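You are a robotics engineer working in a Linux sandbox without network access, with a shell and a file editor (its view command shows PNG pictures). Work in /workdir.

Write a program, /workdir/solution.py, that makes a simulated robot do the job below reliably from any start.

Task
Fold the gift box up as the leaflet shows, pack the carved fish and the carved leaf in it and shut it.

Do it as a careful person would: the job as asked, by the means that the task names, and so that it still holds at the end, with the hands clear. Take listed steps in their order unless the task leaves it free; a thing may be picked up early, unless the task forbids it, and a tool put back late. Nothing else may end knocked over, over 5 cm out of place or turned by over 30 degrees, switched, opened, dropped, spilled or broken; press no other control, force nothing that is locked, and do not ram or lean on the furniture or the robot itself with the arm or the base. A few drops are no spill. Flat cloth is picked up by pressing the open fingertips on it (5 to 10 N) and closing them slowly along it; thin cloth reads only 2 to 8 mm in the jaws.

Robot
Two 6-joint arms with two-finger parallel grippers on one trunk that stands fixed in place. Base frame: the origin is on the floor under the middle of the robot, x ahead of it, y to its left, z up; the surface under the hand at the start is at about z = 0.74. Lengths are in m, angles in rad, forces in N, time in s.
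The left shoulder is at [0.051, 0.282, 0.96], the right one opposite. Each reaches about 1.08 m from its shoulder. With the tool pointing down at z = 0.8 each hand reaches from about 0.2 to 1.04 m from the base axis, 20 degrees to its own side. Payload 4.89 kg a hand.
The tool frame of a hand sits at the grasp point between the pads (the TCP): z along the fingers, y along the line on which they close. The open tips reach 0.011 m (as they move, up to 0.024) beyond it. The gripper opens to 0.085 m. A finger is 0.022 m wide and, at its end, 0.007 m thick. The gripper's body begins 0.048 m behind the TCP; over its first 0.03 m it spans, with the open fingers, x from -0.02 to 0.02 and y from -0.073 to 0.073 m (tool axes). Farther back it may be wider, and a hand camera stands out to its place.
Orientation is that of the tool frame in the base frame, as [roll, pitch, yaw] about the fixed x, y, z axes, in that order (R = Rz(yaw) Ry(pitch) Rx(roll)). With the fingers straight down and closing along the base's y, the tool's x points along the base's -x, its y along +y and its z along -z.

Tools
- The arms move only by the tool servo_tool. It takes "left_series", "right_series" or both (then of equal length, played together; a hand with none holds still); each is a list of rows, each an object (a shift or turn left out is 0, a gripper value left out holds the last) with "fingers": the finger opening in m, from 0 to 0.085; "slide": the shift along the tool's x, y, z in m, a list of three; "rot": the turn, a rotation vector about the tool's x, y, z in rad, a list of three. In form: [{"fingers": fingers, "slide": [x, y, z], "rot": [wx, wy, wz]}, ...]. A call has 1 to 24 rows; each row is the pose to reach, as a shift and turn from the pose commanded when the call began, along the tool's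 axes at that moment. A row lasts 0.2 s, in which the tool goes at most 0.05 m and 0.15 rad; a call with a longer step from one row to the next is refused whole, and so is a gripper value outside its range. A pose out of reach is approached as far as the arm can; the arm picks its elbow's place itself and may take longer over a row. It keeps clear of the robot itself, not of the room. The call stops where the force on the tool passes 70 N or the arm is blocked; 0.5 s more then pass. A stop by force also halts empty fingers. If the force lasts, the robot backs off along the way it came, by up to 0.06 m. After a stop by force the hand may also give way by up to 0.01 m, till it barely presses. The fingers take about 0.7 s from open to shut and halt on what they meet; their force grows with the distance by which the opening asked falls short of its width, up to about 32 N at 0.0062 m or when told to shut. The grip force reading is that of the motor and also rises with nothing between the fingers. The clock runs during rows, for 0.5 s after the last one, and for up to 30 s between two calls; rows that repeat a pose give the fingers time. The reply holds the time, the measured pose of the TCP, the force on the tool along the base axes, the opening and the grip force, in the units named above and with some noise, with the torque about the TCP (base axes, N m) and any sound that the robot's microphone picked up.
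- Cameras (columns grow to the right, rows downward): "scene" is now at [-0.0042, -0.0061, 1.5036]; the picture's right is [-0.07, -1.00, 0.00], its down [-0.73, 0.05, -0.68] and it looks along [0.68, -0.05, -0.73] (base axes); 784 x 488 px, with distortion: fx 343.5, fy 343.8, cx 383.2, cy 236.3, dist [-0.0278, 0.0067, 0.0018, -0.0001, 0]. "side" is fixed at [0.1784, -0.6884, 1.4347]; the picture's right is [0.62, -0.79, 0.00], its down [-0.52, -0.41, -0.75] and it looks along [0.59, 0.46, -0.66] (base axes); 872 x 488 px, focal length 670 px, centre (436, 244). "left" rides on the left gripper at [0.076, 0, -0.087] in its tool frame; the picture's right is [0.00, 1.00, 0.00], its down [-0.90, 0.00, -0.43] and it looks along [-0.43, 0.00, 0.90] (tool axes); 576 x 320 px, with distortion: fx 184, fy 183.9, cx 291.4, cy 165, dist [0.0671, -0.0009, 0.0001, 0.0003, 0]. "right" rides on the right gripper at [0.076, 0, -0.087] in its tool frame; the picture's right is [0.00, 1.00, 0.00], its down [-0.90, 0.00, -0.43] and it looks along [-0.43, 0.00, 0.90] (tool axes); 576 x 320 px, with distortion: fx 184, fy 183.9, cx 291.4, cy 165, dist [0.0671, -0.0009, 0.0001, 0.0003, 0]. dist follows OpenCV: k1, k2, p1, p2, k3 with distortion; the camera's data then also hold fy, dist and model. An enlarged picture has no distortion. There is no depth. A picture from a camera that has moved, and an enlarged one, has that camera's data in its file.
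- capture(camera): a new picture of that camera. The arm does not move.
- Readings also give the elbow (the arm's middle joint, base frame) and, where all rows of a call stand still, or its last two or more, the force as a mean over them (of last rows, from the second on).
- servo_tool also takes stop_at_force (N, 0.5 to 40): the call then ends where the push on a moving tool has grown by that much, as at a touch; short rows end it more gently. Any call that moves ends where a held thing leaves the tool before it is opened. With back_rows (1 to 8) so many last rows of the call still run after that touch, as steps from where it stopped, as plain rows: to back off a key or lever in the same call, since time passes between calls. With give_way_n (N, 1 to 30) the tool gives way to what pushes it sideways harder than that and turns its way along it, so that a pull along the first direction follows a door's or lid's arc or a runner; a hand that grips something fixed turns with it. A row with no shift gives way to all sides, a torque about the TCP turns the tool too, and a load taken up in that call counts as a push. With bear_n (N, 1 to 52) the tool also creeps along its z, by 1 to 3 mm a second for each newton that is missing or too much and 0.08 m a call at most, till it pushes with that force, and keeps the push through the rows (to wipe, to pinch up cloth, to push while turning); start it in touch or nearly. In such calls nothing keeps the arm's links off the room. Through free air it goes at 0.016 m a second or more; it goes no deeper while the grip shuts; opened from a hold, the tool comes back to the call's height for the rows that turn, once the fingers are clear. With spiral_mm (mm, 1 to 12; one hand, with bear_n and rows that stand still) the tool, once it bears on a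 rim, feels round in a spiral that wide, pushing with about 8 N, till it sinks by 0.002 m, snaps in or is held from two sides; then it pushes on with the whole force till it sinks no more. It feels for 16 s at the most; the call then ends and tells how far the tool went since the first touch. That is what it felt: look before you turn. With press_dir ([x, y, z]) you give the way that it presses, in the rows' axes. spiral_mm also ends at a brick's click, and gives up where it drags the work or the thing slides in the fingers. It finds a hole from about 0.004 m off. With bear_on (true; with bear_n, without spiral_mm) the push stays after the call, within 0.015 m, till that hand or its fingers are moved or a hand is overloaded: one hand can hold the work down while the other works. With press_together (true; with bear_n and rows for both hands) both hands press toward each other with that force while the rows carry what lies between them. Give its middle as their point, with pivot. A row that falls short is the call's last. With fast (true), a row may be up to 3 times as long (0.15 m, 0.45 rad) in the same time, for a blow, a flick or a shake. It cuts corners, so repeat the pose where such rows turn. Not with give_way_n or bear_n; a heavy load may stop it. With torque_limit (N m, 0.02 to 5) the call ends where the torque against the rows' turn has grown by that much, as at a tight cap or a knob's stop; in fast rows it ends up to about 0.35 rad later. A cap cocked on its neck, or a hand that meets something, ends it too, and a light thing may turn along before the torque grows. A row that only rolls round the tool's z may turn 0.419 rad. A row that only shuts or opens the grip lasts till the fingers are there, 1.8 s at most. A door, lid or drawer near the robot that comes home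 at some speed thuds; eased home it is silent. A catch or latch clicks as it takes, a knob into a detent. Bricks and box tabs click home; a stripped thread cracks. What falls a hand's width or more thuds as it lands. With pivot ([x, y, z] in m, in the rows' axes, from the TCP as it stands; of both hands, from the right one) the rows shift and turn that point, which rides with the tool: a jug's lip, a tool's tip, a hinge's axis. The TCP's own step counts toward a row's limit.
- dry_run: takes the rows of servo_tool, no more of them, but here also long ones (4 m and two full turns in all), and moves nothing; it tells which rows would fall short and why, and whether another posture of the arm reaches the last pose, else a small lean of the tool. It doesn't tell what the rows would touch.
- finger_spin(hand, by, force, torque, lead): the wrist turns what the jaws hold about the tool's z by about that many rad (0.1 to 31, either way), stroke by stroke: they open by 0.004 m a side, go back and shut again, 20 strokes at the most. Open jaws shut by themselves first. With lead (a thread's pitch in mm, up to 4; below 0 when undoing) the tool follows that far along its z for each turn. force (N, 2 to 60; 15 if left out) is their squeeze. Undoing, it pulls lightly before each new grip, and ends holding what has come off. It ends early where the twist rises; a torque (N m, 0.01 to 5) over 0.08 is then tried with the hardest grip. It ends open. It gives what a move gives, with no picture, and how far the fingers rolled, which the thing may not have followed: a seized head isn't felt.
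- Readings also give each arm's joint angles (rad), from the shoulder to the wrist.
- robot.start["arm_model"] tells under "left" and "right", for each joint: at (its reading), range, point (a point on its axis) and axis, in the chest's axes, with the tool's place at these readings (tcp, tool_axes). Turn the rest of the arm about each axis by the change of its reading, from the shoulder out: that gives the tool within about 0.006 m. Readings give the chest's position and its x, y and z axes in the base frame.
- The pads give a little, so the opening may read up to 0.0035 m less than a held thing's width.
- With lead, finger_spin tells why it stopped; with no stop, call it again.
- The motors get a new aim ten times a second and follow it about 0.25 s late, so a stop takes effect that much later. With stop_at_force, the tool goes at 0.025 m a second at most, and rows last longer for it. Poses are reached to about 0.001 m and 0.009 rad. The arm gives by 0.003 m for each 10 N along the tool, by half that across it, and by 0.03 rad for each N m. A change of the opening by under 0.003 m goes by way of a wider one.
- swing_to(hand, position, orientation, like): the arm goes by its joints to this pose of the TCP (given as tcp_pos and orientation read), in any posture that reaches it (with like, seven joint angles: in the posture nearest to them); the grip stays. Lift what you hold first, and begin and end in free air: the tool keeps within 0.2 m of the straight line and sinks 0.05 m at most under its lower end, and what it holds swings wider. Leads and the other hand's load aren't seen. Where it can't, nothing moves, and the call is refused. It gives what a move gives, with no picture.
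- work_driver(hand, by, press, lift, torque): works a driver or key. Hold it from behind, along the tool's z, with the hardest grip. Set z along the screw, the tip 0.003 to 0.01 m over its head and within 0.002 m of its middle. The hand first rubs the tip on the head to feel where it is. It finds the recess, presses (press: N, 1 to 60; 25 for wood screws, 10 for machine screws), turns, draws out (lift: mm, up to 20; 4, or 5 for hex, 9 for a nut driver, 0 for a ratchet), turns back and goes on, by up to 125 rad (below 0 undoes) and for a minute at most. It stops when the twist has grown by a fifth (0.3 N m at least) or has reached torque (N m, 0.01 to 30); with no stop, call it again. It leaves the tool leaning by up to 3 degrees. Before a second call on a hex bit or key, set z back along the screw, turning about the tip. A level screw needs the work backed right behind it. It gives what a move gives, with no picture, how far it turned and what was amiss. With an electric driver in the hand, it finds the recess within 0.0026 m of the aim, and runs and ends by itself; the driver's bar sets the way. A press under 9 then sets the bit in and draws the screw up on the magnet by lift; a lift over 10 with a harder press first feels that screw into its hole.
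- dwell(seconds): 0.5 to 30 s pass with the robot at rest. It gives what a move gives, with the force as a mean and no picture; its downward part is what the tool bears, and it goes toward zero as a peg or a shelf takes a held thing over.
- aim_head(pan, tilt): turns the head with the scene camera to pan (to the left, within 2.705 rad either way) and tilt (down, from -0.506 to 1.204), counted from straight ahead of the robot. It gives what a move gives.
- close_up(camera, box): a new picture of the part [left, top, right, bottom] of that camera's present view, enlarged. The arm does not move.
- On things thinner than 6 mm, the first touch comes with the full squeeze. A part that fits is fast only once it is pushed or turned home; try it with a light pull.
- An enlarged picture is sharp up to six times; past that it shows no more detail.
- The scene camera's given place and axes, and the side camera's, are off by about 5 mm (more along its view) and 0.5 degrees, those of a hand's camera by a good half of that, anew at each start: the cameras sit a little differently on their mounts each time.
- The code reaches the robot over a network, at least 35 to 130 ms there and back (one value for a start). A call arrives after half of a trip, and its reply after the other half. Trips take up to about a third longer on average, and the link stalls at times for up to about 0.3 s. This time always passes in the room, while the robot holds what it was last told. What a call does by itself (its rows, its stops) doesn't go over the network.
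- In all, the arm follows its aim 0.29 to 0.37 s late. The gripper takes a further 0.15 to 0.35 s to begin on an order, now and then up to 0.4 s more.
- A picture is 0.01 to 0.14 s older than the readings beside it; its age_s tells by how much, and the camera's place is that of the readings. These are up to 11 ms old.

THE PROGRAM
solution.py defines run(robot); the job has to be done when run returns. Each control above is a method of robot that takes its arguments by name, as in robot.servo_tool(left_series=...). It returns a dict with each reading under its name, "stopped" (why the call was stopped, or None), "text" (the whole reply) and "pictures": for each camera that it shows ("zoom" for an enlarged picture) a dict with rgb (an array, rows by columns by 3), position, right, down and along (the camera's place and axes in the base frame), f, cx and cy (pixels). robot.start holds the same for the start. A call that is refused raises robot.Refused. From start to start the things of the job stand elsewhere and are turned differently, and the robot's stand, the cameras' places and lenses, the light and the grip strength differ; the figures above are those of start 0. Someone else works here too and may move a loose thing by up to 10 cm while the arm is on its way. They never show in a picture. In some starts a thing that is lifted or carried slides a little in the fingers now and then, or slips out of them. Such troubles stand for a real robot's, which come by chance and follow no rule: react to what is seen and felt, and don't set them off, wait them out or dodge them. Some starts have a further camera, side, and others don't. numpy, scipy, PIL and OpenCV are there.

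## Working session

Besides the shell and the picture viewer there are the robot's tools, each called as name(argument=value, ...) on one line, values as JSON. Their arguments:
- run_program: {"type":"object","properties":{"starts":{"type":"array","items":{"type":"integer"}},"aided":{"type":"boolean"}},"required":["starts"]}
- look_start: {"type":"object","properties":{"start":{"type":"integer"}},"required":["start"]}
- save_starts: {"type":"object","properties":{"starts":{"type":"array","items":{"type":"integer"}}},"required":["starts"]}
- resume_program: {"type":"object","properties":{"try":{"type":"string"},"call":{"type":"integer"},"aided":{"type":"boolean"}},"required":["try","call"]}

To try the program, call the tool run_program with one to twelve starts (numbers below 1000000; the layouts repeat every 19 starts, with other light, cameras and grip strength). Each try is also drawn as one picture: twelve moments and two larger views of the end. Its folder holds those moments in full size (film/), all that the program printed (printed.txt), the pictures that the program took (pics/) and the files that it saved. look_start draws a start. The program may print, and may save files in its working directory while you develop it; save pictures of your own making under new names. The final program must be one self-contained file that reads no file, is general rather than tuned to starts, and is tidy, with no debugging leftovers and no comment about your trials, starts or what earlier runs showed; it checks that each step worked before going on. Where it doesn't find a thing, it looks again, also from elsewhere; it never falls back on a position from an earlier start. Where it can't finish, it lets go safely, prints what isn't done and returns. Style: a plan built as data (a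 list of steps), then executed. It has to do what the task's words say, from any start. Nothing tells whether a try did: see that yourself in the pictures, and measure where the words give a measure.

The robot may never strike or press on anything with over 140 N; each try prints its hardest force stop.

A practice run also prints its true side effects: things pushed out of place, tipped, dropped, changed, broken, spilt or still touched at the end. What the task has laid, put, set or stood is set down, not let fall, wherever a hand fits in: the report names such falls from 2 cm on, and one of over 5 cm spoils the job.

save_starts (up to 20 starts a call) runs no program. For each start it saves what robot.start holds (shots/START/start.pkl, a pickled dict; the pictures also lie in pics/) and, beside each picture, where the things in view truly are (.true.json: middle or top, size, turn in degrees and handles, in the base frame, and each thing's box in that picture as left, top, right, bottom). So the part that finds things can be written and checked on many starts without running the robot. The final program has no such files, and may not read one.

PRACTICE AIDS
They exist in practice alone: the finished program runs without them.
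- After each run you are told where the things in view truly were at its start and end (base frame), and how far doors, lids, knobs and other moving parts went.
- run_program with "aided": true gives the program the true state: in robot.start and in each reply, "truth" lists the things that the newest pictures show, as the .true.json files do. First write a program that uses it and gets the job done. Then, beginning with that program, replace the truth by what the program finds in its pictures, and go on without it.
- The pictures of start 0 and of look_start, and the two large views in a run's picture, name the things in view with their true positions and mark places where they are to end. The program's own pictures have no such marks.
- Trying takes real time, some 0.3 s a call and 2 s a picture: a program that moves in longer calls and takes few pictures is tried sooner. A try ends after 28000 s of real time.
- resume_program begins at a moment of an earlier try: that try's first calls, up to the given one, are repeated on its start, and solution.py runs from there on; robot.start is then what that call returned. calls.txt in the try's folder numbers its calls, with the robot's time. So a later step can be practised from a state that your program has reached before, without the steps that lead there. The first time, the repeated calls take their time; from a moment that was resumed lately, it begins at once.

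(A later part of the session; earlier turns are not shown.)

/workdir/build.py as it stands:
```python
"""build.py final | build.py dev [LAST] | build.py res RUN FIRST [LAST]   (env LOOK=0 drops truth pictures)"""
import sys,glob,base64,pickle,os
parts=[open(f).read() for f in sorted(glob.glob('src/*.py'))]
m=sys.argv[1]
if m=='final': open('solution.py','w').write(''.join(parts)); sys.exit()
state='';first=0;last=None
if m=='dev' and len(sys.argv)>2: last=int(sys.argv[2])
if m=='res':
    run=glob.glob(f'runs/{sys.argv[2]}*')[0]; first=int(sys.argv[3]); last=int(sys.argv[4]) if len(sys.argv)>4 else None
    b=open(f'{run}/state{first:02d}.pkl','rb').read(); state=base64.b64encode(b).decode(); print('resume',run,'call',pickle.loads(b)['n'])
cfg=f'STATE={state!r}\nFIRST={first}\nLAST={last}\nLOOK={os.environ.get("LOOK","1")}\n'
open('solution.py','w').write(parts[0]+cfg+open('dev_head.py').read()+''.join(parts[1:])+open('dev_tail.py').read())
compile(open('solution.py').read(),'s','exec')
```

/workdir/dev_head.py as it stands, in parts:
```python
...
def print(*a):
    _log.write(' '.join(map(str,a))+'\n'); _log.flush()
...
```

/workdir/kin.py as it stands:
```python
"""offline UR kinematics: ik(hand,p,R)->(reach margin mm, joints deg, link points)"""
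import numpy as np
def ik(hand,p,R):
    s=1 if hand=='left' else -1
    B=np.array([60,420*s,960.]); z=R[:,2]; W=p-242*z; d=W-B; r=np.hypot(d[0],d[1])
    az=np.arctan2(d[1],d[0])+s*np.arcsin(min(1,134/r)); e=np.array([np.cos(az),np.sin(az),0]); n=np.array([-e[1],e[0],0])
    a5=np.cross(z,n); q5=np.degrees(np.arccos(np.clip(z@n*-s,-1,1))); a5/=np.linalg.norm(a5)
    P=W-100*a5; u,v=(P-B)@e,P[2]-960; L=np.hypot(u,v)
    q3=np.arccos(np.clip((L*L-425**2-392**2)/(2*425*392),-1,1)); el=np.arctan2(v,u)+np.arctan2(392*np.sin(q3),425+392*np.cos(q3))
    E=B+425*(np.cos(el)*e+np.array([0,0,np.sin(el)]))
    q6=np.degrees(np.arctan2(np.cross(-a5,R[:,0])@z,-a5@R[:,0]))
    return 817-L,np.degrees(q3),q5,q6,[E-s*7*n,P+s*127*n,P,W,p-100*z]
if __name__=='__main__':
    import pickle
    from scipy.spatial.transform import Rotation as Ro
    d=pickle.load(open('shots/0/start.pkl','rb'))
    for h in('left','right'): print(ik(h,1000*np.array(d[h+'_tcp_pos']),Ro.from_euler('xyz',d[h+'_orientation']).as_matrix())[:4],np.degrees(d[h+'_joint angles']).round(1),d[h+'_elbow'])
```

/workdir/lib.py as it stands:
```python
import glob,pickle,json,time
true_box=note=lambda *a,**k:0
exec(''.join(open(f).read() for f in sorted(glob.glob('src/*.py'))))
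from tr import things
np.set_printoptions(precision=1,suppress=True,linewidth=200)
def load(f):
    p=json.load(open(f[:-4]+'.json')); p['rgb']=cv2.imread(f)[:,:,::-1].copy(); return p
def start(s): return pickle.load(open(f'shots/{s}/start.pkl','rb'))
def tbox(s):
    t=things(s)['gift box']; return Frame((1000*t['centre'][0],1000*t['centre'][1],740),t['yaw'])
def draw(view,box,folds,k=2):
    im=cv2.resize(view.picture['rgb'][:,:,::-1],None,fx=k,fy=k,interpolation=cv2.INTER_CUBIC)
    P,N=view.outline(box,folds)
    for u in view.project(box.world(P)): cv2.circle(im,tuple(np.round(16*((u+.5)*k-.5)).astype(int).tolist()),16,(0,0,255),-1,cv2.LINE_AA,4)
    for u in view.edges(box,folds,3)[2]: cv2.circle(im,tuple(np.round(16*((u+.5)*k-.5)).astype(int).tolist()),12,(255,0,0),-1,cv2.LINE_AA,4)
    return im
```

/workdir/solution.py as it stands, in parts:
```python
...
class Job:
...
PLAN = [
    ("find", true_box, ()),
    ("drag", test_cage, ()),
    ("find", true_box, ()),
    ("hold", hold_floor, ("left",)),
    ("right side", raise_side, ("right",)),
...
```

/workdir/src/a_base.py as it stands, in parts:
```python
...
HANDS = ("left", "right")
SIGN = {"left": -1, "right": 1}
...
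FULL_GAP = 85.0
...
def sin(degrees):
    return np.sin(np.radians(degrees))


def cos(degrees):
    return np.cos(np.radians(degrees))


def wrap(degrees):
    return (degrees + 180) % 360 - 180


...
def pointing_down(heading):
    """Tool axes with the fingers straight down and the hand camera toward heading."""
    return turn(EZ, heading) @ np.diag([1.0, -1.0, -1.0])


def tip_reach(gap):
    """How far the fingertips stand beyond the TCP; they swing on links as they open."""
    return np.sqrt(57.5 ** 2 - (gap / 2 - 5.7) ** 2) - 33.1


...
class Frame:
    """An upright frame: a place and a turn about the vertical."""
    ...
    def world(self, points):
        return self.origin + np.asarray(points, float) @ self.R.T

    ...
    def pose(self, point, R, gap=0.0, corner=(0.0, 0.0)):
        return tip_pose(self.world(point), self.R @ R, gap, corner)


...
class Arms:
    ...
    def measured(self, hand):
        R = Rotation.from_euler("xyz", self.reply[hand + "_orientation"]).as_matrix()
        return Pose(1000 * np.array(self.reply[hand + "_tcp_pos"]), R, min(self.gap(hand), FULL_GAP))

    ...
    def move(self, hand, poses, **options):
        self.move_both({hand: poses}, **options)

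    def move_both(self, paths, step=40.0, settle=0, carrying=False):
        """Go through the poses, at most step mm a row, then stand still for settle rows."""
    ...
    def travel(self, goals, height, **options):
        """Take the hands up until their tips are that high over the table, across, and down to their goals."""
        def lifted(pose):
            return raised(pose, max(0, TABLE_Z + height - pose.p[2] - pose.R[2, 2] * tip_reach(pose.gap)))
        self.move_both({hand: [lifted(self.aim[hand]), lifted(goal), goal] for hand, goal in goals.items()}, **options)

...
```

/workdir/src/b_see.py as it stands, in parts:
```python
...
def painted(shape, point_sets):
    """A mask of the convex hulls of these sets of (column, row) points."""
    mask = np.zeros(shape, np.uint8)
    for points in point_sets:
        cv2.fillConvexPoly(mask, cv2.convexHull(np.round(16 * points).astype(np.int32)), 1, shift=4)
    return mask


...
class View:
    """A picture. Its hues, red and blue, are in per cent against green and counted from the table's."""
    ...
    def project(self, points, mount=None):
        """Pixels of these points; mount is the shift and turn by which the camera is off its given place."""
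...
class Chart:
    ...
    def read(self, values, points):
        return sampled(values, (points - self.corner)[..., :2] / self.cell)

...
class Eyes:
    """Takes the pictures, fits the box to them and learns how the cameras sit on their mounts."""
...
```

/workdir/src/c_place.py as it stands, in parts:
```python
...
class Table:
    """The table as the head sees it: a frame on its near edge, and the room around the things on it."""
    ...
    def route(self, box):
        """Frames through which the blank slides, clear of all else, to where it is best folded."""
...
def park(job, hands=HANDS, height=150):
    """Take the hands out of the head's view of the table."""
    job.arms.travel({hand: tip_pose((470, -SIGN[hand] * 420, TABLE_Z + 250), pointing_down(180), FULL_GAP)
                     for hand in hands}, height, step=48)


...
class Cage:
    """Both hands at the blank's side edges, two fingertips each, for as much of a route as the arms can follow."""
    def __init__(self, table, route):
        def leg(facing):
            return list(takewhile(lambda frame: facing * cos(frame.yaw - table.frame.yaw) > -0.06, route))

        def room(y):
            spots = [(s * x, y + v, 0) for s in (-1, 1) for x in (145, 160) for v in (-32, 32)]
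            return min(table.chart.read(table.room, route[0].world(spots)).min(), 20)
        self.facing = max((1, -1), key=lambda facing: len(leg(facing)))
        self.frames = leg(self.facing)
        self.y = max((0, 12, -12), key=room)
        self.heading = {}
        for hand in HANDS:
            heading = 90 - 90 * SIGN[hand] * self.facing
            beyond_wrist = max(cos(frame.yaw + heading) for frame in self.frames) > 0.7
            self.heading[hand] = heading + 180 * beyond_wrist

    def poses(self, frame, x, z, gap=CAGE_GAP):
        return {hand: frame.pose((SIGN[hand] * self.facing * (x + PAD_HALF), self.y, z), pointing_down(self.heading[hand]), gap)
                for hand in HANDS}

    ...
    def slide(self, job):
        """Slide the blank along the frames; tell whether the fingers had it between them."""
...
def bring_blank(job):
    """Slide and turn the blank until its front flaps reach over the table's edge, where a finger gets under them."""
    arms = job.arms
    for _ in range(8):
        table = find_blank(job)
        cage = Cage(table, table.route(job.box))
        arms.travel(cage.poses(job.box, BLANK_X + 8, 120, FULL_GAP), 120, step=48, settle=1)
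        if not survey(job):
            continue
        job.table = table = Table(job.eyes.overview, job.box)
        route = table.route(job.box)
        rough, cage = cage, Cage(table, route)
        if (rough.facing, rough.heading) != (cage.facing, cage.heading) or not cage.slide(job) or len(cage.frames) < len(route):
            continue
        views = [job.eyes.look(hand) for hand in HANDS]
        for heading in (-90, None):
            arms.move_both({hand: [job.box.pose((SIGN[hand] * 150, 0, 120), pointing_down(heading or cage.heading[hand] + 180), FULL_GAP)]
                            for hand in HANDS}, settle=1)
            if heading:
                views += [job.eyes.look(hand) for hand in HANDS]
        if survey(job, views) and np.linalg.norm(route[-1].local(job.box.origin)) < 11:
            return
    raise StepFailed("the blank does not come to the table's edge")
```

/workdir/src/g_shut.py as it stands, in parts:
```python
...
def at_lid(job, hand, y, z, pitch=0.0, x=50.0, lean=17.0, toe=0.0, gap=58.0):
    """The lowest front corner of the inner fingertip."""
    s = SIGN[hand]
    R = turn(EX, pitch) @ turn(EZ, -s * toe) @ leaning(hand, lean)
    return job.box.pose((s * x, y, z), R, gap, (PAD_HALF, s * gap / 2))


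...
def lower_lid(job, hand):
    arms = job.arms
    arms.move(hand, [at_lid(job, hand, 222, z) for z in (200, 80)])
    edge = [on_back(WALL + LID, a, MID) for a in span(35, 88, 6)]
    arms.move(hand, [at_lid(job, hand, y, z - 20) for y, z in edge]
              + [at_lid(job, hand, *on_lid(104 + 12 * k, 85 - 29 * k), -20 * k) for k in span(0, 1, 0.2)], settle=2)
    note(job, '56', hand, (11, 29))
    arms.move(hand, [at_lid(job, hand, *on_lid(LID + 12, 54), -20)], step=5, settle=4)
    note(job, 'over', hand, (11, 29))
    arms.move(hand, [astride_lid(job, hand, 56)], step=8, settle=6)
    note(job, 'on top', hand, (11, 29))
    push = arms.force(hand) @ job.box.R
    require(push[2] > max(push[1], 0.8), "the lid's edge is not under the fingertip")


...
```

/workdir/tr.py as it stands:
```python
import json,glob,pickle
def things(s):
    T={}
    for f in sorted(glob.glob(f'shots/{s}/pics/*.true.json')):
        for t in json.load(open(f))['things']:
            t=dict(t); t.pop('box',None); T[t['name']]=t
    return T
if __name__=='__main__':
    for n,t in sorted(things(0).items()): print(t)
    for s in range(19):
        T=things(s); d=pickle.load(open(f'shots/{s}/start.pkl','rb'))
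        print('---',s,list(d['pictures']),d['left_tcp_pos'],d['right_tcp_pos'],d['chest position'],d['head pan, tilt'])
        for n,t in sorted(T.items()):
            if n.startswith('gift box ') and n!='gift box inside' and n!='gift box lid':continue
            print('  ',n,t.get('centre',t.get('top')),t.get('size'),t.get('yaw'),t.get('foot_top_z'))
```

View /workdir/pics/a.png

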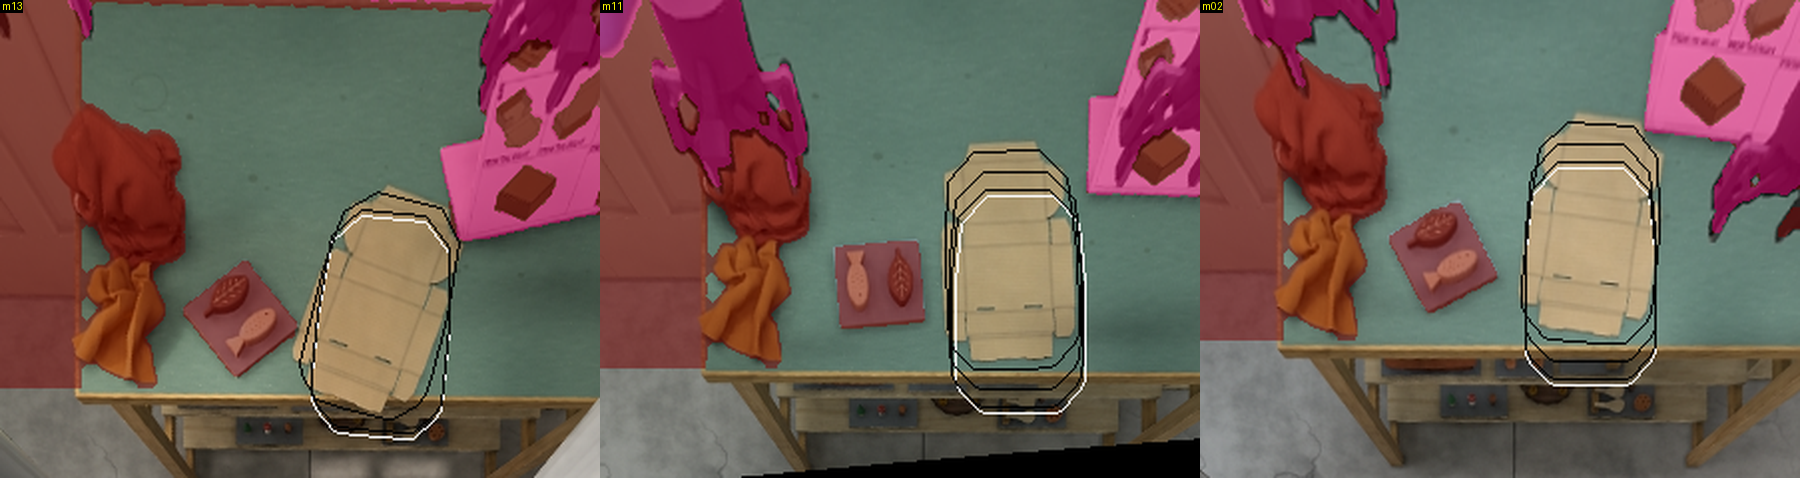

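```bash
cd /workdir && cat > sim.py <<'E'
"""offline: reach / collision check of PLAN for all layouts"""
exec(open('lib.py').read())
import sys,traceback
from kin import ik
from scipy.spatial import cKDTree
def cloud(gap):
    g=gap/2; t=tip_reach(gap); P=[]
    for z,y,x in [(t,g+7,11),(t-8,g+13,7),(t-25,g+13,11),(t-40,g+15,14),(t-46,g+28,14),(-45,max(g+30,48),14),(-66,66,20),(-85,45,37)]: P+=[(a*x,b*y,z) for a in(-1,1) for b in(-1,1)]
    for z,r in [(-100,38),(-125,40),(-150,42),(-180,45),(-210,45),(-242,50)]: P+=[(r*cos(a),r*sin(a),z) for a in range(0,360,30)]
    P+=[(x,y,z) for x in(63,99) for y in(-22,0,22) for z in(-83,-121)]+[(-55,y,z) for y in(-20,20) for z in(-83,-121)]
    return np.array(P)
class A(Arms):
    def __init__(s,d): s.reply=d; s.aim={h:s.measured(h) for h in HANDS}; s.log=[]; s.heard=''
    def _play(s,rows,**o):
        assert len(rows)<=24
        ln=[f for f in traceback.extract_stack() if f.filename=='<string>' and f.name not in('move','move_both','travel','feel','set_gap','follow')][-1]
        for r in rows: s.aim.update(r); s.log.append((dict(s.aim),f'{ln.name}:{ln.lineno}'))
    def force(s,h): return -SIGN[h]*J.box.R[:,0]*-2*getattr(s,'facing',1)
    def gap(s,h): return 9
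    def tip(s,h,c=0): return s.aim[h].p
    def press(s,*a): pass
require=lambda *a:0; locate=check_fold=lambda *a:0; see_carving=lambda *a:ITEM[0]; find_carving=lambda j,h,n:ITEM.__setitem__(0,Frame(1000*np.array(T['carved '+n]['centre']),T['carved '+n]['yaw'])) or ITEM[0]
_stow=stow
def stow(*a): ITEM[0]=None; _stow(*a)
ITEM=[None]
for s in map(int,sys.argv[1:]) if sys.argv[1:] else range(19):
    d=start(s); T=things(s); J=Job.__new__(Job); J.arms=A(d); J.holder=None; J.folds={}; J.box=tbox(s); e=J.eyes=Eyes(None)
    v=[View(e,c,d['pictures'][c]) for c in ('scene','left','right')]; e.fit(v,J.box,{}); e.look=lambda c:v[0]
    hands=painted(v[0].shape,[v[0].project(J.arms.aim[h].p+1.25*cloud(85)@J.arms.aim[h].R.T) for h in HANDS])>0
    if s in(2,5,8,9,10): v[0].table|=hands
    tb=J.table=Table(v[0],J.box); out=[]
    def blank(job):
        for k in range(4):
            park(job); r=tb.route(job.box); c=Cage(tb,r); job.arms.facing=c.facing; job.arms.travel(c.poses(job.box,140,120,85),120); c.slide(job); out.append(f'leg{c.facing}{list(c.heading.values())}')
            if len(c.frames)==len(r): break
        for hd in(-90,None): job.arms.move_both({h:[job.box.pose((SIGN[h]*150,0,120),pointing_down(hd or c.heading[h]+180),85)] for h in HANDS})
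    for i,st in enumerate(PLAN):
        if st.action is pack and not('carved fish' in T and 'carved leaf' in T): continue
        J.arms.log=[]; (blank if i==0 else st.action)(J,*st.arguments); W={}
        def worst(k,x,lim,ln):
            if x<lim and x<W.get(k,(1e9,))[0]: W[k]=(round(x),ln)
        for row,ln in J.arms.log[::2]:
            C={h:row[h].p+cloud(row[h].gap)@row[h].R.T for h in HANDS}; K={h:ik(h,row[h].p,row[h].R) for h in HANDS}
            worst('hh',cKDTree(C['left']).query(C['right'])[0].min(),14,ln)
            L={h:np.concatenate([np.linspace(a,b,8) for a,b in zip(K[h][4],K[h][4][1:])]) for h in HANDS}
            worst('arm',cKDTree(L['left']).query(L['right'])[0].min(),125,ln)
            for h in HANDS:
                worst(h[0]+'reach',K[h][0],12,ln); worst(h[0]+'q6',180-abs(K[h][3]),15,ln); worst(h[0]+'q5',90-abs(K[h][2]-90),20,ln)
                for k,m,z,lim in(('tall',tb.headroom,1015,20),('low',tb.room,752,6),('item',tb.room,772,-10)):
                    P=C[h][C[h][:,2]<z]
                    if len(P): worst(h[0]+k,tb.chart.read(m,P).min(),lim,ln)
        if W: out.append(f'{i}:'+','.join(f'{k}={a}@{b}' for k,(a,b) in W.items()))
    print(s,J.box.origin[:2].round(),round(wrap(J.box.yaw)),*out,flush=True)
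E
python3 sim.py
```

```text
Traceback (most recent call last):
  File "/workdir/sim.py", line 39, in <module>
    J.arms.log=[]; (blank if i==0 else st.action)(J,*st.arguments); W={}
                   ~~~~~~~~~~~~~~~~~~~~~~~~~~~~~~^^^^^^^^^^^^^^^^^
  File "/workdir/sim.py", line 34, in blank
    park(job); r=tb.route(job.box); c=Cage(tb,r); job.arms.facing=c.facing; job.arms.travel(c.poses(job.box,140,120,85),120); c.slide(job); out.append(f'leg{c.facing}{list(c.heading.values())}')
                                                                            ~~~~~~~~~~~~~~~^^^^^^^^^^^^^^^^^^^^^^^^^^^^^^^^^
  File "<string>", line 185, in travel
  File "<string>", line 137, in move_both
  File "/workdir/sim.py", line 16, in _play
    ln=[f for f in traceback.extract_stack() if f.filename=='<string>' and f.name not in('move','move_both','travel','feel','set_gap','follow')][-1]
       ~~~~~~~~~~~~~~~~~~~~~~~~~~~~~~~~~~~~~~~~~~~~~~~~~~~~~~~~~~~~~~~~~~~~~~~~~~~~~~~~~~~~~~~~~~~~~~~~~~~~~~~~~~~~~~~~~~~~~~~~~~~~~~~~~~~~~~~~~^^^^
IndexError: list index out of range
```

```bash
cd /workdir && sed -i "s/if f.filename=='<string>' and f.name not in('move'/if f.name not in('_play','move'/" sim.py && time python3 sim.py
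```

```text
Traceback (most recent call last):
  File "/workdir/sim.py", line 39, in <module>
    J.arms.log=[]; (blank if i==0 else st.action)(J,*st.arguments); W={}
                   ~~~~~~~~~~~~~~~~~~~~~~~~~~~~~~^^^^^^^^^^^^^^^^^
  File "<string>", line 1017, in pack
  File "<string>", line 985, in pick
StepFailed: the fish is not in the jaws

real	0m6.026s
user	0m6.257s
sys	0m0.339s
```

```bash
cd /workdir && sed -i "s/def gap(s,h): return 9/def gap(s,h): return 45.5 if st.action is pack else 9/" sim.py && time python3 sim.py
```

```text
Traceback (most recent call last):
  File "/workdir/sim.py", line 27, in <module>
    d=start(s); T=things(s); J=Job.__new__(Job); J.arms=A(d); J.holder=None; J.folds={}; J.box=tbox(s); e=J.eyes=Eyes(None)
                                                        ~^^^
  File "/workdir/sim.py", line 13, in __init__
    def __init__(s,d): s.reply=d; s.aim={h:s.measured(h) for h in HANDS}; s.log=[]; s.heard=''
                                           ~~~~~~~~~~^^^
  File "<string>", line 116, in measured
  File "/workdir/sim.py", line 19, in gap
    def gap(s,h): return 45.5 if st.action is pack else 9
                                 ^^
NameError: name 'st' is not defined. Did you mean: 's'?

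real	0m0.924s
user	0m1.043s
sys	0m0.058s
```

```bash
cd /workdir && sed -i "s/^ITEM=\[None\]/ITEM=[None]; st=PLAN[0]/" sim.py && time python3 sim.py
```

```text
0 [572. -90.] -90 leg-1[np.int64(0), np.int64(360)] leg1[np.int64(360), np.int64(0)] 1:rq6=5@hold_floor:660 12:litem=-82@pick:979,llow=-50@pick:981 13:litem=-82@pick:979,llow=-53@pick:981 17:arm=124@tuck_flap:1119
1 [ 620. -100.] -90 leg1[np.int64(180), np.int64(180)] 0:rreach=8@blank:34 1:lq6=6@raise_side:688 12:litem=-83@pick:979,llow=-53@pick:981 13:litem=-82@pick:979,llow=-51@pick:981 17:arm=122@tuck_flap:1119
2 [ 624. -180.] -90 leg1[np.int64(180), np.int64(0)] 1:rq6=1@hold_floor:660,lq6=5@raise_side:688 12:litem=-81@pick:979,llow=-53@pick:981 13:litem=-79@pick:979,llow=-62@pick:981 17:arm=117@tuck_flap:1119
3 [ 572. -210.] -90 leg1[np.int64(180), np.int64(0)] 1:rq6=2@hold_floor:660 12:litem=-83@pick:979,llow=-56@pick:981 13:litem=-83@pick:979,llow=-52@pick:981 17:arm=116@tuck_flap:1119
4 [ 524. -150.] -90 leg1[np.int64(180), np.int64(0)] 1:rq6=4@hold_floor:660 12:litem=-81@pick:979,llow=-53@pick:981 13:litem=-82@pick:979,llow=-58@pick:981 17:arm=120@tuck_flap:1119
5 [ 620. -110.] -90 leg1[np.int64(180), np.int64(0)] 1:rq6=8@hold_floor:660,lq6=6@raise_side:688 12:litem=-64@pick:979,llow=-49@pick:981 13:litem=-64@pick:979,llow=-55@pick:981 17:arm=121@tuck_flap:1119
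6 [ 620. -190.] -90 leg1[np.int64(180), np.int64(0)] 1:rq6=0@hold_floor:660,lq6=4@raise_side:688 12:litem=-81@pick:979,llow=-53@pick:981 13:litem=-81@pick:979,llow=-50@pick:981 15:rtall=-5@lower_lid:1069 17:arm=117@tuck_flap:1119
7 [523. -31.] -90 leg1[np.int64(180), np.int64(0)] 1:rq6=2@hold_floor:660,lq6=2@raise_side:688 12:litem=-80@pick:979,llow=-60@pick:981 13:litem=-79@pick:979,llow=-54@pick:981
8 [ 620. -140.] -90 leg1[np.int64(180), np.int64(0)] 1:rq6=5@hold_floor:660,lq6=8@raise_side:688 12:litem=-79@pick:979,llow=-55@pick:981 13:litem=-81@pick:979,llow=-60@pick:981 17:arm=119@tuck_flap:1119
9 [624. -90.] -90 leg1[np.int64(180), np.int64(0)] 1:rq6=6@hold_floor:660,lq6=5@raise_side:688 12:litem=-76@pick:979,llow=-52@pick:981 13:litem=-79@pick:979,llow=-42@pick:981 17:arm=123@tuck_flap:1119
10 [572. -60.] -90 leg1[np.int64(180), np.int64(0)] 1:rq6=3@hold_floor:660,lq6=4@raise_side:688 12:litem=-83@pick:979,llow=-55@pick:981 13:litem=-81@pick:979,llow=-51@pick:981
11 [ 568. -240.] -90 leg1[np.int64(180), np.int64(0)] 1:rq6=5@hold_floor:660,lq6=2@raise_side:688 12:litem=-82@pick:979,llow=-51@pick:981 13:litem=-82@pick:979,llow=-53@pick:981 15:rtall=-6@lower_lid:1069 17:arm=115@tuck_flap:1119
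12 [620. -30.] -90 leg-1[np.int64(0), np.int64(360)] leg1[np.int64(360), np.int64(0)] 1:rq6=1@hold_floor:660 12:litem=-79@pick:979,llow=-59@pick:981 13:litem=-79@pick:979,llow=-52@pick:981
13 [ 522. -161.] -95 leg1[np.int64(180), np.int64(0)] 1:rq6=8@hold_floor:660,lq6=8@raise_side:688 12:litem=-82@pick:979,llow=-51@pick:981 13:litem=-77@pick:979,llow=-61@pick:981 15:rtall=-25@lower_lid:1069 17:arm=123@tuck_flap:1119
14 [572. -80.] -90 leg1[np.int64(180), np.int64(0)] 1:rq6=5@hold_floor:660,lq6=6@raise_side:688 12:litem=-80@pick:979,llow=-50@pick:981 13:litem=-78@pick:979,llow=-55@pick:981 17:arm=125@tuck_flap:1119
15 [ 620. -120.] -90 leg1[np.int64(180), np.int64(0)] 0:rtall=-12@blank:34 1:rq6=7@hold_floor:660,lq6=7@raise_side:688 12:litem=-81@pick:979,llow=-53@pick:981 13:litem=-81@pick:979,llow=-59@pick:981 17:arm=121@tuck_flap:1119
16 [ 620. -160.] -90 leg1[np.int64(180), np.int64(0)] 1:rq6=3@hold_floor:660,lq6=6@raise_side:688 12:litem=-84@pick:979,llow=-54@pick:981 13:litem=-83@pick:979,llow=-52@pick:981 15:rtall=14@lower_lid:1069 17:arm=118@tuck_flap:1119
17 [524. -30.] -90 leg-1[np.int64(0), np.int64(360)] leg1[np.int64(360), np.int64(0)] 1:rq6=1@hold_floor:660 12:litem=-81@pick:979,llow=-51@pick:981 13:litem=-84@pick:979,llow=-54@pick:981
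18 [621. -31.] -91 leg1[np.int64(180), np.int64(0)] 1:rq6=0@hold_floor:660,lq6=1@raise_side:688 12:litem=-81@pick:979,llow=-53@pick:981 13:litem=-81@pick:979,llow=-59@pick:981 15:rtall=19@lower_lid:1069
real	1m14.251s
user	1m20.272s
sys	0m0.385s
```

```bash
cd /workdir && cat > ed.py <<'E'
def ed(p,*pairs):
    p='/workdir/'+p; s=open(p).read()
    for a,b in zip(pairs[::2],pairs[1::2]):
        assert s.count(a)==1,(s.count(a),a); s=s.replace(a,b)
    open(p,'w').write(s)
E
python3 - <<'E'
from ed import ed
ed('src/c_place.py','''            spots = [(s * x, y + v, 0) for s in (-1, 1) for x in (145, 160) for v in (-32, 32)]
            return min(table.chart.read(table.room, route[0].world(spots)).min(), 20)
''','''            fingers, knuckles = (route[0].world([(x, y + v, 0) for x in (-160, -145, 145, 160) for v in (-half, half)])
                                 for half in (32, 70))
            return min(*table.chart.read(table.room, fingers), *table.chart.read(table.headroom, knuckles) - 20, 20)
''','max((0, 12, -12), key=room)','max((0, 8, -8, 16, -16), key=room)',
'''        for heading in (-90, None):
            arms.move_both({hand: [job.box.pose((SIGN[hand] * 150, 0, 120), pointing_down(heading or cage.heading[hand] + 180), FULL_GAP)]
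                            for hand in HANDS}, settle=1)
            if heading:
''','''        for swing in (0, 65):
            arms.move_both({hand: [job.box.pose((SIGN[hand] * 150, 0, 120), pointing_down(-90 - swing * cos(cage.heading[hand])), FULL_GAP)]
                            for hand in HANDS}, settle=1)
            if not swing:
''')
ed('src/g_shut.py','at_lid(job, hand, 222, z) for z in (200, 80)','at_lid(job, hand, 222, z, x=-20) for z in (200, 80)',
'[at_lid(job, hand, y, z - 20) for y, z in edge]','[at_lid(job, hand, y, z - 20, x=np.interp(y, (110, 190), (50, -20))) for y, z in edge]',
'''    arms.move(hand, [at_lid(job, hand, 222''','''    arms.move(hand, [at_lid(job, hand, 110, 220)] + [at_lid(job, hand, 222''')
E
sed -i "s/if len(P): worst/if len(P) and (k=='tall' or st.action is not pack) and 'park' not in ln: worst/" sim.py; python3 sim.py 13 15 6 11; python3 build.py dev; cat > L <<'E'
#!/bin/bash
# ./L [n last runs] [grep pattern]
cd /workdir; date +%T; for d in $(ls -d runs/* | tail -${1:-1}); do echo "#### $d"; grep -E "${2:-.}" $d/log.txt | sed -E "s/array//g; s/ +/ /g; s/\[ /[/g" | cut -c1-${3:-260}; done
E
```

```text
13 [ 522. -161.] -95 leg1[np.int64(180), np.int64(0)] 1:rq6=8@hold_floor:661,lq6=8@raise_side:689 17:arm=123@tuck_flap:1120
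15 [ 620. -120.] -90 leg1[np.int64(180), np.int64(0)] 0:rtall=-23@blank:34 1:rq6=7@hold_floor:661,lq6=7@raise_side:689 17:arm=121@tuck_flap:1120
6 [ 620. -190.] -90 leg1[np.int64(180), np.int64(0)] 1:rq6=0@hold_floor:661,lq6=4@raise_side:689 17:arm=117@tuck_flap:1120
11 [ 568. -240.] -90 leg1[np.int64(180), np.int64(0)] 1:rq6=5@hold_floor:661,lq6=2@raise_side:689 17:arm=115@tuck_flap:1120
```

run_program(starts=[0,13,6], aided=true)

```text
start 0: the program ran to its end; ended at 122 s after 64 calls; force stops 0; side effects: gift box is still touched; picture: runs/033_start0/film.png
truly, at the start (base frame, m): gift box middle [0.763, -0.146, 0.741], turned 99.0 degrees; carved fish middle [0.705, 0.243, 0.758], turned -173.0 degrees; gift box inside top [0.761, -0.146, 0.743], turned 99.0 degrees; carved leaf middle [0.717, 0.16, 0.758], turned -173.0 degrees; gift box left back ear middle [0.692, -0.267, 0.741], turned to 0.0 degrees (shut 90.0, open 0.0); gift box left lid wing middle [0.604, -0.271, 0.741], turned to 0.0 degrees (shut 90.0, open 0.0); gift box left side middle [0.78, -0.254, 0.741], turned to 0.0 degrees (shut 90.0, open 0.0); gift box back wall middle [0.675, -0.16, 0.741], turned to -0.0 degrees (shut 90.0, open 0.0); gift box lid middle [0.592, -0.173, 0.741], turned to -0.0 degrees (shut 90.0, open 0.0); gift box left front ear middle [0.87, -0.24, 0.741], turned to -0.0 degrees (shut 90.0, open 0.0); order board middle [0.71, 0.201, 0.744], turned -173.0 degrees; gift box lid flap middle [0.513, -0.185, 0.741], turned to 0.0 degrees (shut 90.0, open 0.0); duster middle [0.636, 0.449, 0.758], its own corners [[0.697, 0.512, 0.741], [0.738, 0.393, 0.753], [0.51, 0.388, 0.741], [0.594, 0.556, 0.741]], 34% lying open; gift box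 front wall middle [0.851, -0.132, 0.741], turned to -0.0 degrees (shut 90.0, open 0.0); gift box wall top middle [0.877, -0.128, 0.741], turned to -0.0 degrees (shut 90.0, open 0.0); gift box right back ear middle [0.659, -0.052, 0.741], turned to 0.0 degrees (shut 90.0, open 0.0)
truly, at the end (base frame, m): gift box middle [0.571, -0.091, 0.741], turned -90.0 degrees; carved fish middle [0.705, 0.243, 0.758], turned -173.0 degrees; gift box inside top [0.572, -0.091, 0.743], turned -90.0 degrees; carved leaf middle [0.717, 0.16, 0.758], turned -173.0 degrees; gift box left side middle [0.571, -0.003, 0.764], turned to 85.0 degrees (shut 90.0, open 0.0); gift box right back ear middle [0.633, -0.154, 0.766], turned to 92.5 degrees (shut 90.0, open 0.0); gift box back wall middle [0.66, -0.091, 0.741], turned to 0.2 degrees (shut 90.0, open 0.0); gift box front wall middle [0.481, -0.091, 0.742], turned to 0.1 degrees (shut 90.0, open 0.0); gift box left back ear middle [0.654, 0.013, 0.762], turned to -38.6 degrees (shut 90.0, open 0.0); gift box left front ear middle [0.485, 0.015, 0.762], turned to -38.5 degrees (shut 90.0, open 0.0); gift box right side middle [0.571, -0.18, 0.764], turned to 84.6 degrees (shut 90.0, open 0.0); gift box wall top middle [0.455, -0.091, 0.742], turned to 0.0 degrees (shut 90.0, open 0.0); gift box right lid wing middle [0.746, -0.19, 0.742], turned to 0.1 degrees (shut 90.0, open 0.0); gift box lid middle [0.744, -0.091, 0.742], turned to -0.1 degrees (shut 90.0, open 0.0); gift box inner wall middle [0.43, -0.091, 0.742], turned to 0.0 degrees (shut 90.0, open 0.0); gift box right front ear middle [0.485, -0.197, 0.762], turned to -38.6 degrees (shut 90.0, open 0.0)
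truly, parts that move: gift box left back ear turns from 90 (shut) to 0 (open) degrees: 0 at the start, -78.9 to 0.1 on the way, -38.6 at the end; gift box left lid wing turns from 90 (shut) to 0 (open) degrees: 0 at the start, 0 to 0.1 on the way, 0 at the end; gift box left side turns from 90 (shut) to 0 (open) degrees: 0 at the start, -0.1 to 161.5 on the way, 85 at the end; gift box back wall turns from 90 (shut) to 0 (open) degrees: -0 at the start, -0.2 to 0.3 on the way, 0.2 at the end; gift box lid turns from 90 (shut) to 0 (open) degrees: -0 at the start, -0.1 to 0.2 on the way, -0.1 at the end; gift box left front ear turns from 90 (shut) to 0 (open) degrees: -0 at the start, -78.9 to 0.1 on the way, -38.5 at the end; gift box lid flap turns from 90 (shut) to 0 (open) degrees: 0 at the start, 0 to 0 on the way, -0 at the end; gift box front wall turns from 90 (shut) to 0 (open) degrees: -0 at the start, -0 to 0.1 on the way, 0.1 at the end

start 13: the program ran to its end; ended at 137 s after 69 calls; force stops 1, the hardest at 76 N; side effects: none; picture: runs/033_start13/film.png
truly, at the start (base frame, m): gift box middle [0.581, -0.143, 0.741], turned -110.0 degrees; carved fish middle [0.552, 0.091, 0.758], turned -51.0 degrees; gift box inside top [0.582, -0.144, 0.743], turned -110.0 degrees; carved leaf middle [0.617, 0.145, 0.758], turned -51.0 degrees; gift box right lid wing middle [0.712, -0.297, 0.741], turned to 0.0 degrees (shut 90.0, open 0.0); gift box right back ear middle [0.626, -0.276, 0.741], turned to 0.0 degrees (shut 90.0, open 0.0); gift box lid middle [0.743, -0.203, 0.741], turned to -0.0 degrees (shut 90.0, open 0.0); gift box back wall middle [0.664, -0.174, 0.741], turned to -0.0 degrees (shut 90.0, open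 0.0); gift box lid flap middle [0.818, -0.23, 0.741], turned to 0.0 degrees (shut 90.0, open 0.0); gift box right side middle [0.543, -0.246, 0.741], turned to 0.0 degrees (shut 90.0, open 0.0); gift box left lid wing middle [0.78, -0.111, 0.741], turned to 0.0 degrees (shut 90.0, open 0.0); orange t-shirt middle [0.791, 0.327, 0.783], its own corners (two of the hem, then the upper outer ends) [[0.8, 0.233, 0.744], [0.774, 0.337, 0.742], [0.919, 0.247, 0.752], [0.725, 0.263, 0.741]], the middle of its top edge [0.824, 0.437, 0.744], 12% lying open; box leaflet middle [0.886, -0.507, 0.873], turned -77.0 degrees; gift box left back ear middle [0.701, -0.072, 0.741], turned to 0.0 degrees (shut 90.0, open 0.0); duster middle [0.586, 0.349, 0.758], its own corners [[0.647, 0.412, 0.741], [0.688, 0.293, 0.753], [0.46, 0.288, 0.741], [0.544, 0.456, 0.741]], 34% lying open; gift box right front ear middle [0.457, -0.214, 0.741], turned to -0.0 degrees (shut 90.0, open 0.0)
truly, at the end (base frame, m): gift box middle [0.499, -0.252, 0.742], turned -89.0 degrees; carved fish middle [0.552, 0.091, 0.758], turned -51.0 degrees; gift box inside top [0.501, -0.252, 0.743], turned -89.0 degrees; carved leaf middle [0.617, 0.145, 0.758], turned -51.0 degrees; gift box left front ear middle [0.409, -0.151, 0.763], turned to -29.0 degrees (shut 90.0, open 0.0); gift box left side middle [0.497, -0.164, 0.764], turned to 84.5 degrees (shut 90.0, open 0.0); gift box front wall middle [0.41, -0.254, 0.742], turned to 0.0 degrees (shut 90.0, open 0.0); gift box wall top middle [0.384, -0.254, 0.742], turned to -0.0 degrees (shut 90.0, open 0.0); gift box right front ear middle [0.434, -0.313, 0.766], turned to 84.4 degrees (shut 90.0, open 0.0); gift box inner wall middle [0.358, -0.255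, 0.742], turned to -0.0 degrees (shut 90.0, open 0.0); gift box left back ear middle [0.583, -0.151, 0.763], turned to -25.4 degrees (shut 90.0, open 0.0); gift box right side middle [0.5, -0.34, 0.764], turned to 85.6 degrees (shut 90.0, open 0.0); gift box right back ear middle [0.563, -0.314, 0.766], turned to 90.5 degrees (shut 90.0, open 0.0); gift box back wall middle [0.588, -0.251, 0.742], turned to -0.0 degrees (shut 90.0, open 0.0); gift box left lid wing middle [0.673, -0.15, 0.742], turned to 0.1 degrees (shut 90.0, open 0.0); gift box lid middle [0.672, -0.249, 0.741], turned to 0.0 degrees (shut 90.0, open 0.0)
truly, parts that move: gift box right lid wing turns from 90 (shut) to 0 (open) degrees: 0 at the start, 0 to 0 on the way, -0 at the end; gift box right back ear turns from 90 (shut) to 0 (open) degrees: 0 at the start, -78.9 to 172 on the way, 90.5 at the end; gift box lid turns from 90 (shut) to 0 (open) degrees: -0 at the start, -0.1 to -0 on the way, 0 at the end; gift box back wall turns from 90 (shut) to 0 (open) degrees: -0 at the start, -0 to 0.3 on the way, -0 at the end; gift box lid flap turns from 90 (shut) to 0 (open) degrees: 0 at the start, 0 to 0 on the way, 0 at the end; gift box right side turns from 90 (shut) to 0 (open) degrees: 0 at the start, 0 to 161.6 on the way, 85.6 at the end; gift box left lid wing turns from 90 (shut) to 0 (open) degrees: 0 at the start, 0 to 0.1 on the way, 0.1 at the end; gift box left back ear turns from 90 (shut) to 0 (open) degrees: 0 at the start, -78.9 to 0.1 on the way, -25.4 at the end

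start 6: the program ran to its end; ended at 125 s after 64 calls; force stops 0; side effects: none; picture: runs/033_start6/film.png
truly, at the start (base frame, m): gift box middle [0.78, -0.177, 0.741], turned -86.0 degrees; carved fish middle [0.623, 0.059, 0.758], turned -6.0 degrees; gift box inside top [0.782, -0.177, 0.743], turned -86.0 degrees; carved leaf middle [0.631, 0.143, 0.758], turned -6.0 degrees; duster middle [0.686, 0.349, 0.758], its own corners [[0.747, 0.412, 0.741], [0.788, 0.293, 0.753], [0.56, 0.288, 0.741], [0.644, 0.456, 0.741]], 34% lying open; order board middle [0.628, 0.101, 0.744], turned -6.0 degrees; gift box right front ear middle [0.696, -0.292, 0.741], turned to -0.0 degrees (shut 90.0, open 0.0); gift box inner wall middle [0.64, -0.187, 0.741], turned to 0.0 degrees (shut 90.0, open 0.0); gift box wall top middle [0.665, -0.185, 0.741], turned to -0.0 degrees (shut 90.0, open 0.0); gift box front wall middle [0.691, -0.183, 0.741], turned to -0.0 degrees (shut 90.0, open 0.0); gift box right side middle [0.788, -0.286, 0.741], turned to 0.0 degrees (shut 90.0, open 0.0); orange t-shirt middle [0.891, 0.327, 0.783], its own corners (two of the hem, then the upper outer ends) [[0.9, 0.233, 0.744], [0.874, 0.337, 0.742], [1.019, 0.247, 0.752], [0.825, 0.263, 0.741]], the middle of its top edge [0.924, 0.437, 0.744], 12% lying open; gift box left front ear middle [0.681, -0.074, 0.741], turned to -0.0 degrees (shut 90.0, open 0.0); gift box right back ear middle [0.876, -0.279, 0.741], turned to 0.0 degrees (shut 90.0, open 0.0); gift box back wall middle [0.869, -0.17, 0.741], turned to -0.0 degrees (shut 90.0, open 0.0); gift box left side middle [0.772, -0.068, 0.741], turned to 0.0 degrees (shut 90.0, open 0.0)
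truly, at the end (base frame, m): gift box middle [0.61, -0.233, 0.742], turned -100.0 degrees; carved fish middle [0.623, 0.059, 0.758], turned -6.0 degrees; gift box inside top [0.612, -0.234, 0.743], turned -100.0 degrees; carved leaf middle [0.631, 0.143, 0.758], turned -6.0 degrees; gift box right front ear middle [0.534, -0.281, 0.766], turned to 83.0 degrees (shut 90.0, open 0.0); gift box left back ear middle [0.712, -0.149, 0.763], turned to -29.1 degrees (shut 90.0, open 0.0); gift box front wall middle [0.522, -0.218, 0.742], turned to 0.0 degrees (shut 90.0, open 0.0); gift box right side middle [0.595, -0.321, 0.764], turned to 85.0 degrees (shut 90.0, open 0.0); gift box wall top middle [0.497, -0.214, 0.742], turned to -0.0 degrees (shut 90.0, open 0.0); gift box left side middle [0.625, -0.146, 0.764], turned to 84.7 degrees (shut 90.0, open 0.0); gift box inner wall middle [0.472, -0.209, 0.742], turned to -0.0 degrees (shut 90.0, open 0.0); gift box left lid wing middle [0.801, -0.166, 0.742], turned to 0.0 degrees (shut 90.0, open 0.0); gift box right back ear middle [0.66, -0.306, 0.766], turned to 92.8 degrees (shut 90.0, open 0.0); gift box back wall middle [0.698, -0.249, 0.742], turned to -0.0 degrees (shut 90.0, open 0.0); gift box left front ear middle [0.544, -0.114, 0.762], turned to -38.1 degrees (shut 90.0, open 0.0); gift box lid middle [0.781, -0.263, 0.741], turned to 0.0 degrees (shut 90.0, open 0.0)
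truly, parts that move: gift box right front ear turns from 90 (shut) to 0 (open) degrees: -0 at the start, -78.8 to 156.6 on the way, 83 at the end; gift box inner wall turns from 90 (shut) to 0 (open) degrees: 0 at the start, 0 to 0 on the way, -0 at the end; gift box wall top turns from 90 (shut) to 0 (open) degrees: -0 at the start, -0 to -0 on the way, -0 at the end; gift box front wall turns from 90 (shut) to 0 (open) degrees: -0 at the start, -0 to -0 on the way, 0 at the end; gift box right side turns from 90 (shut) to 0 (open) degrees: 0 at the start, -0.1 to 161.3 on the way, 85 at the end; gift box left front ear turns from 90 (shut) to 0 (open) degrees: -0 at the start, -78.9 to 0.1 on the way, -38.1 at the end; gift box right back ear turns from 90 (shut) to 0 (open) degrees: 0 at the start, -78.9 to 172 on the way, 92.8 at the end; gift box back wall turns from 90 (shut) to 0 (open) degrees: -0 at the start, -0.3 to 0.2 on the way, -0 at the end
```

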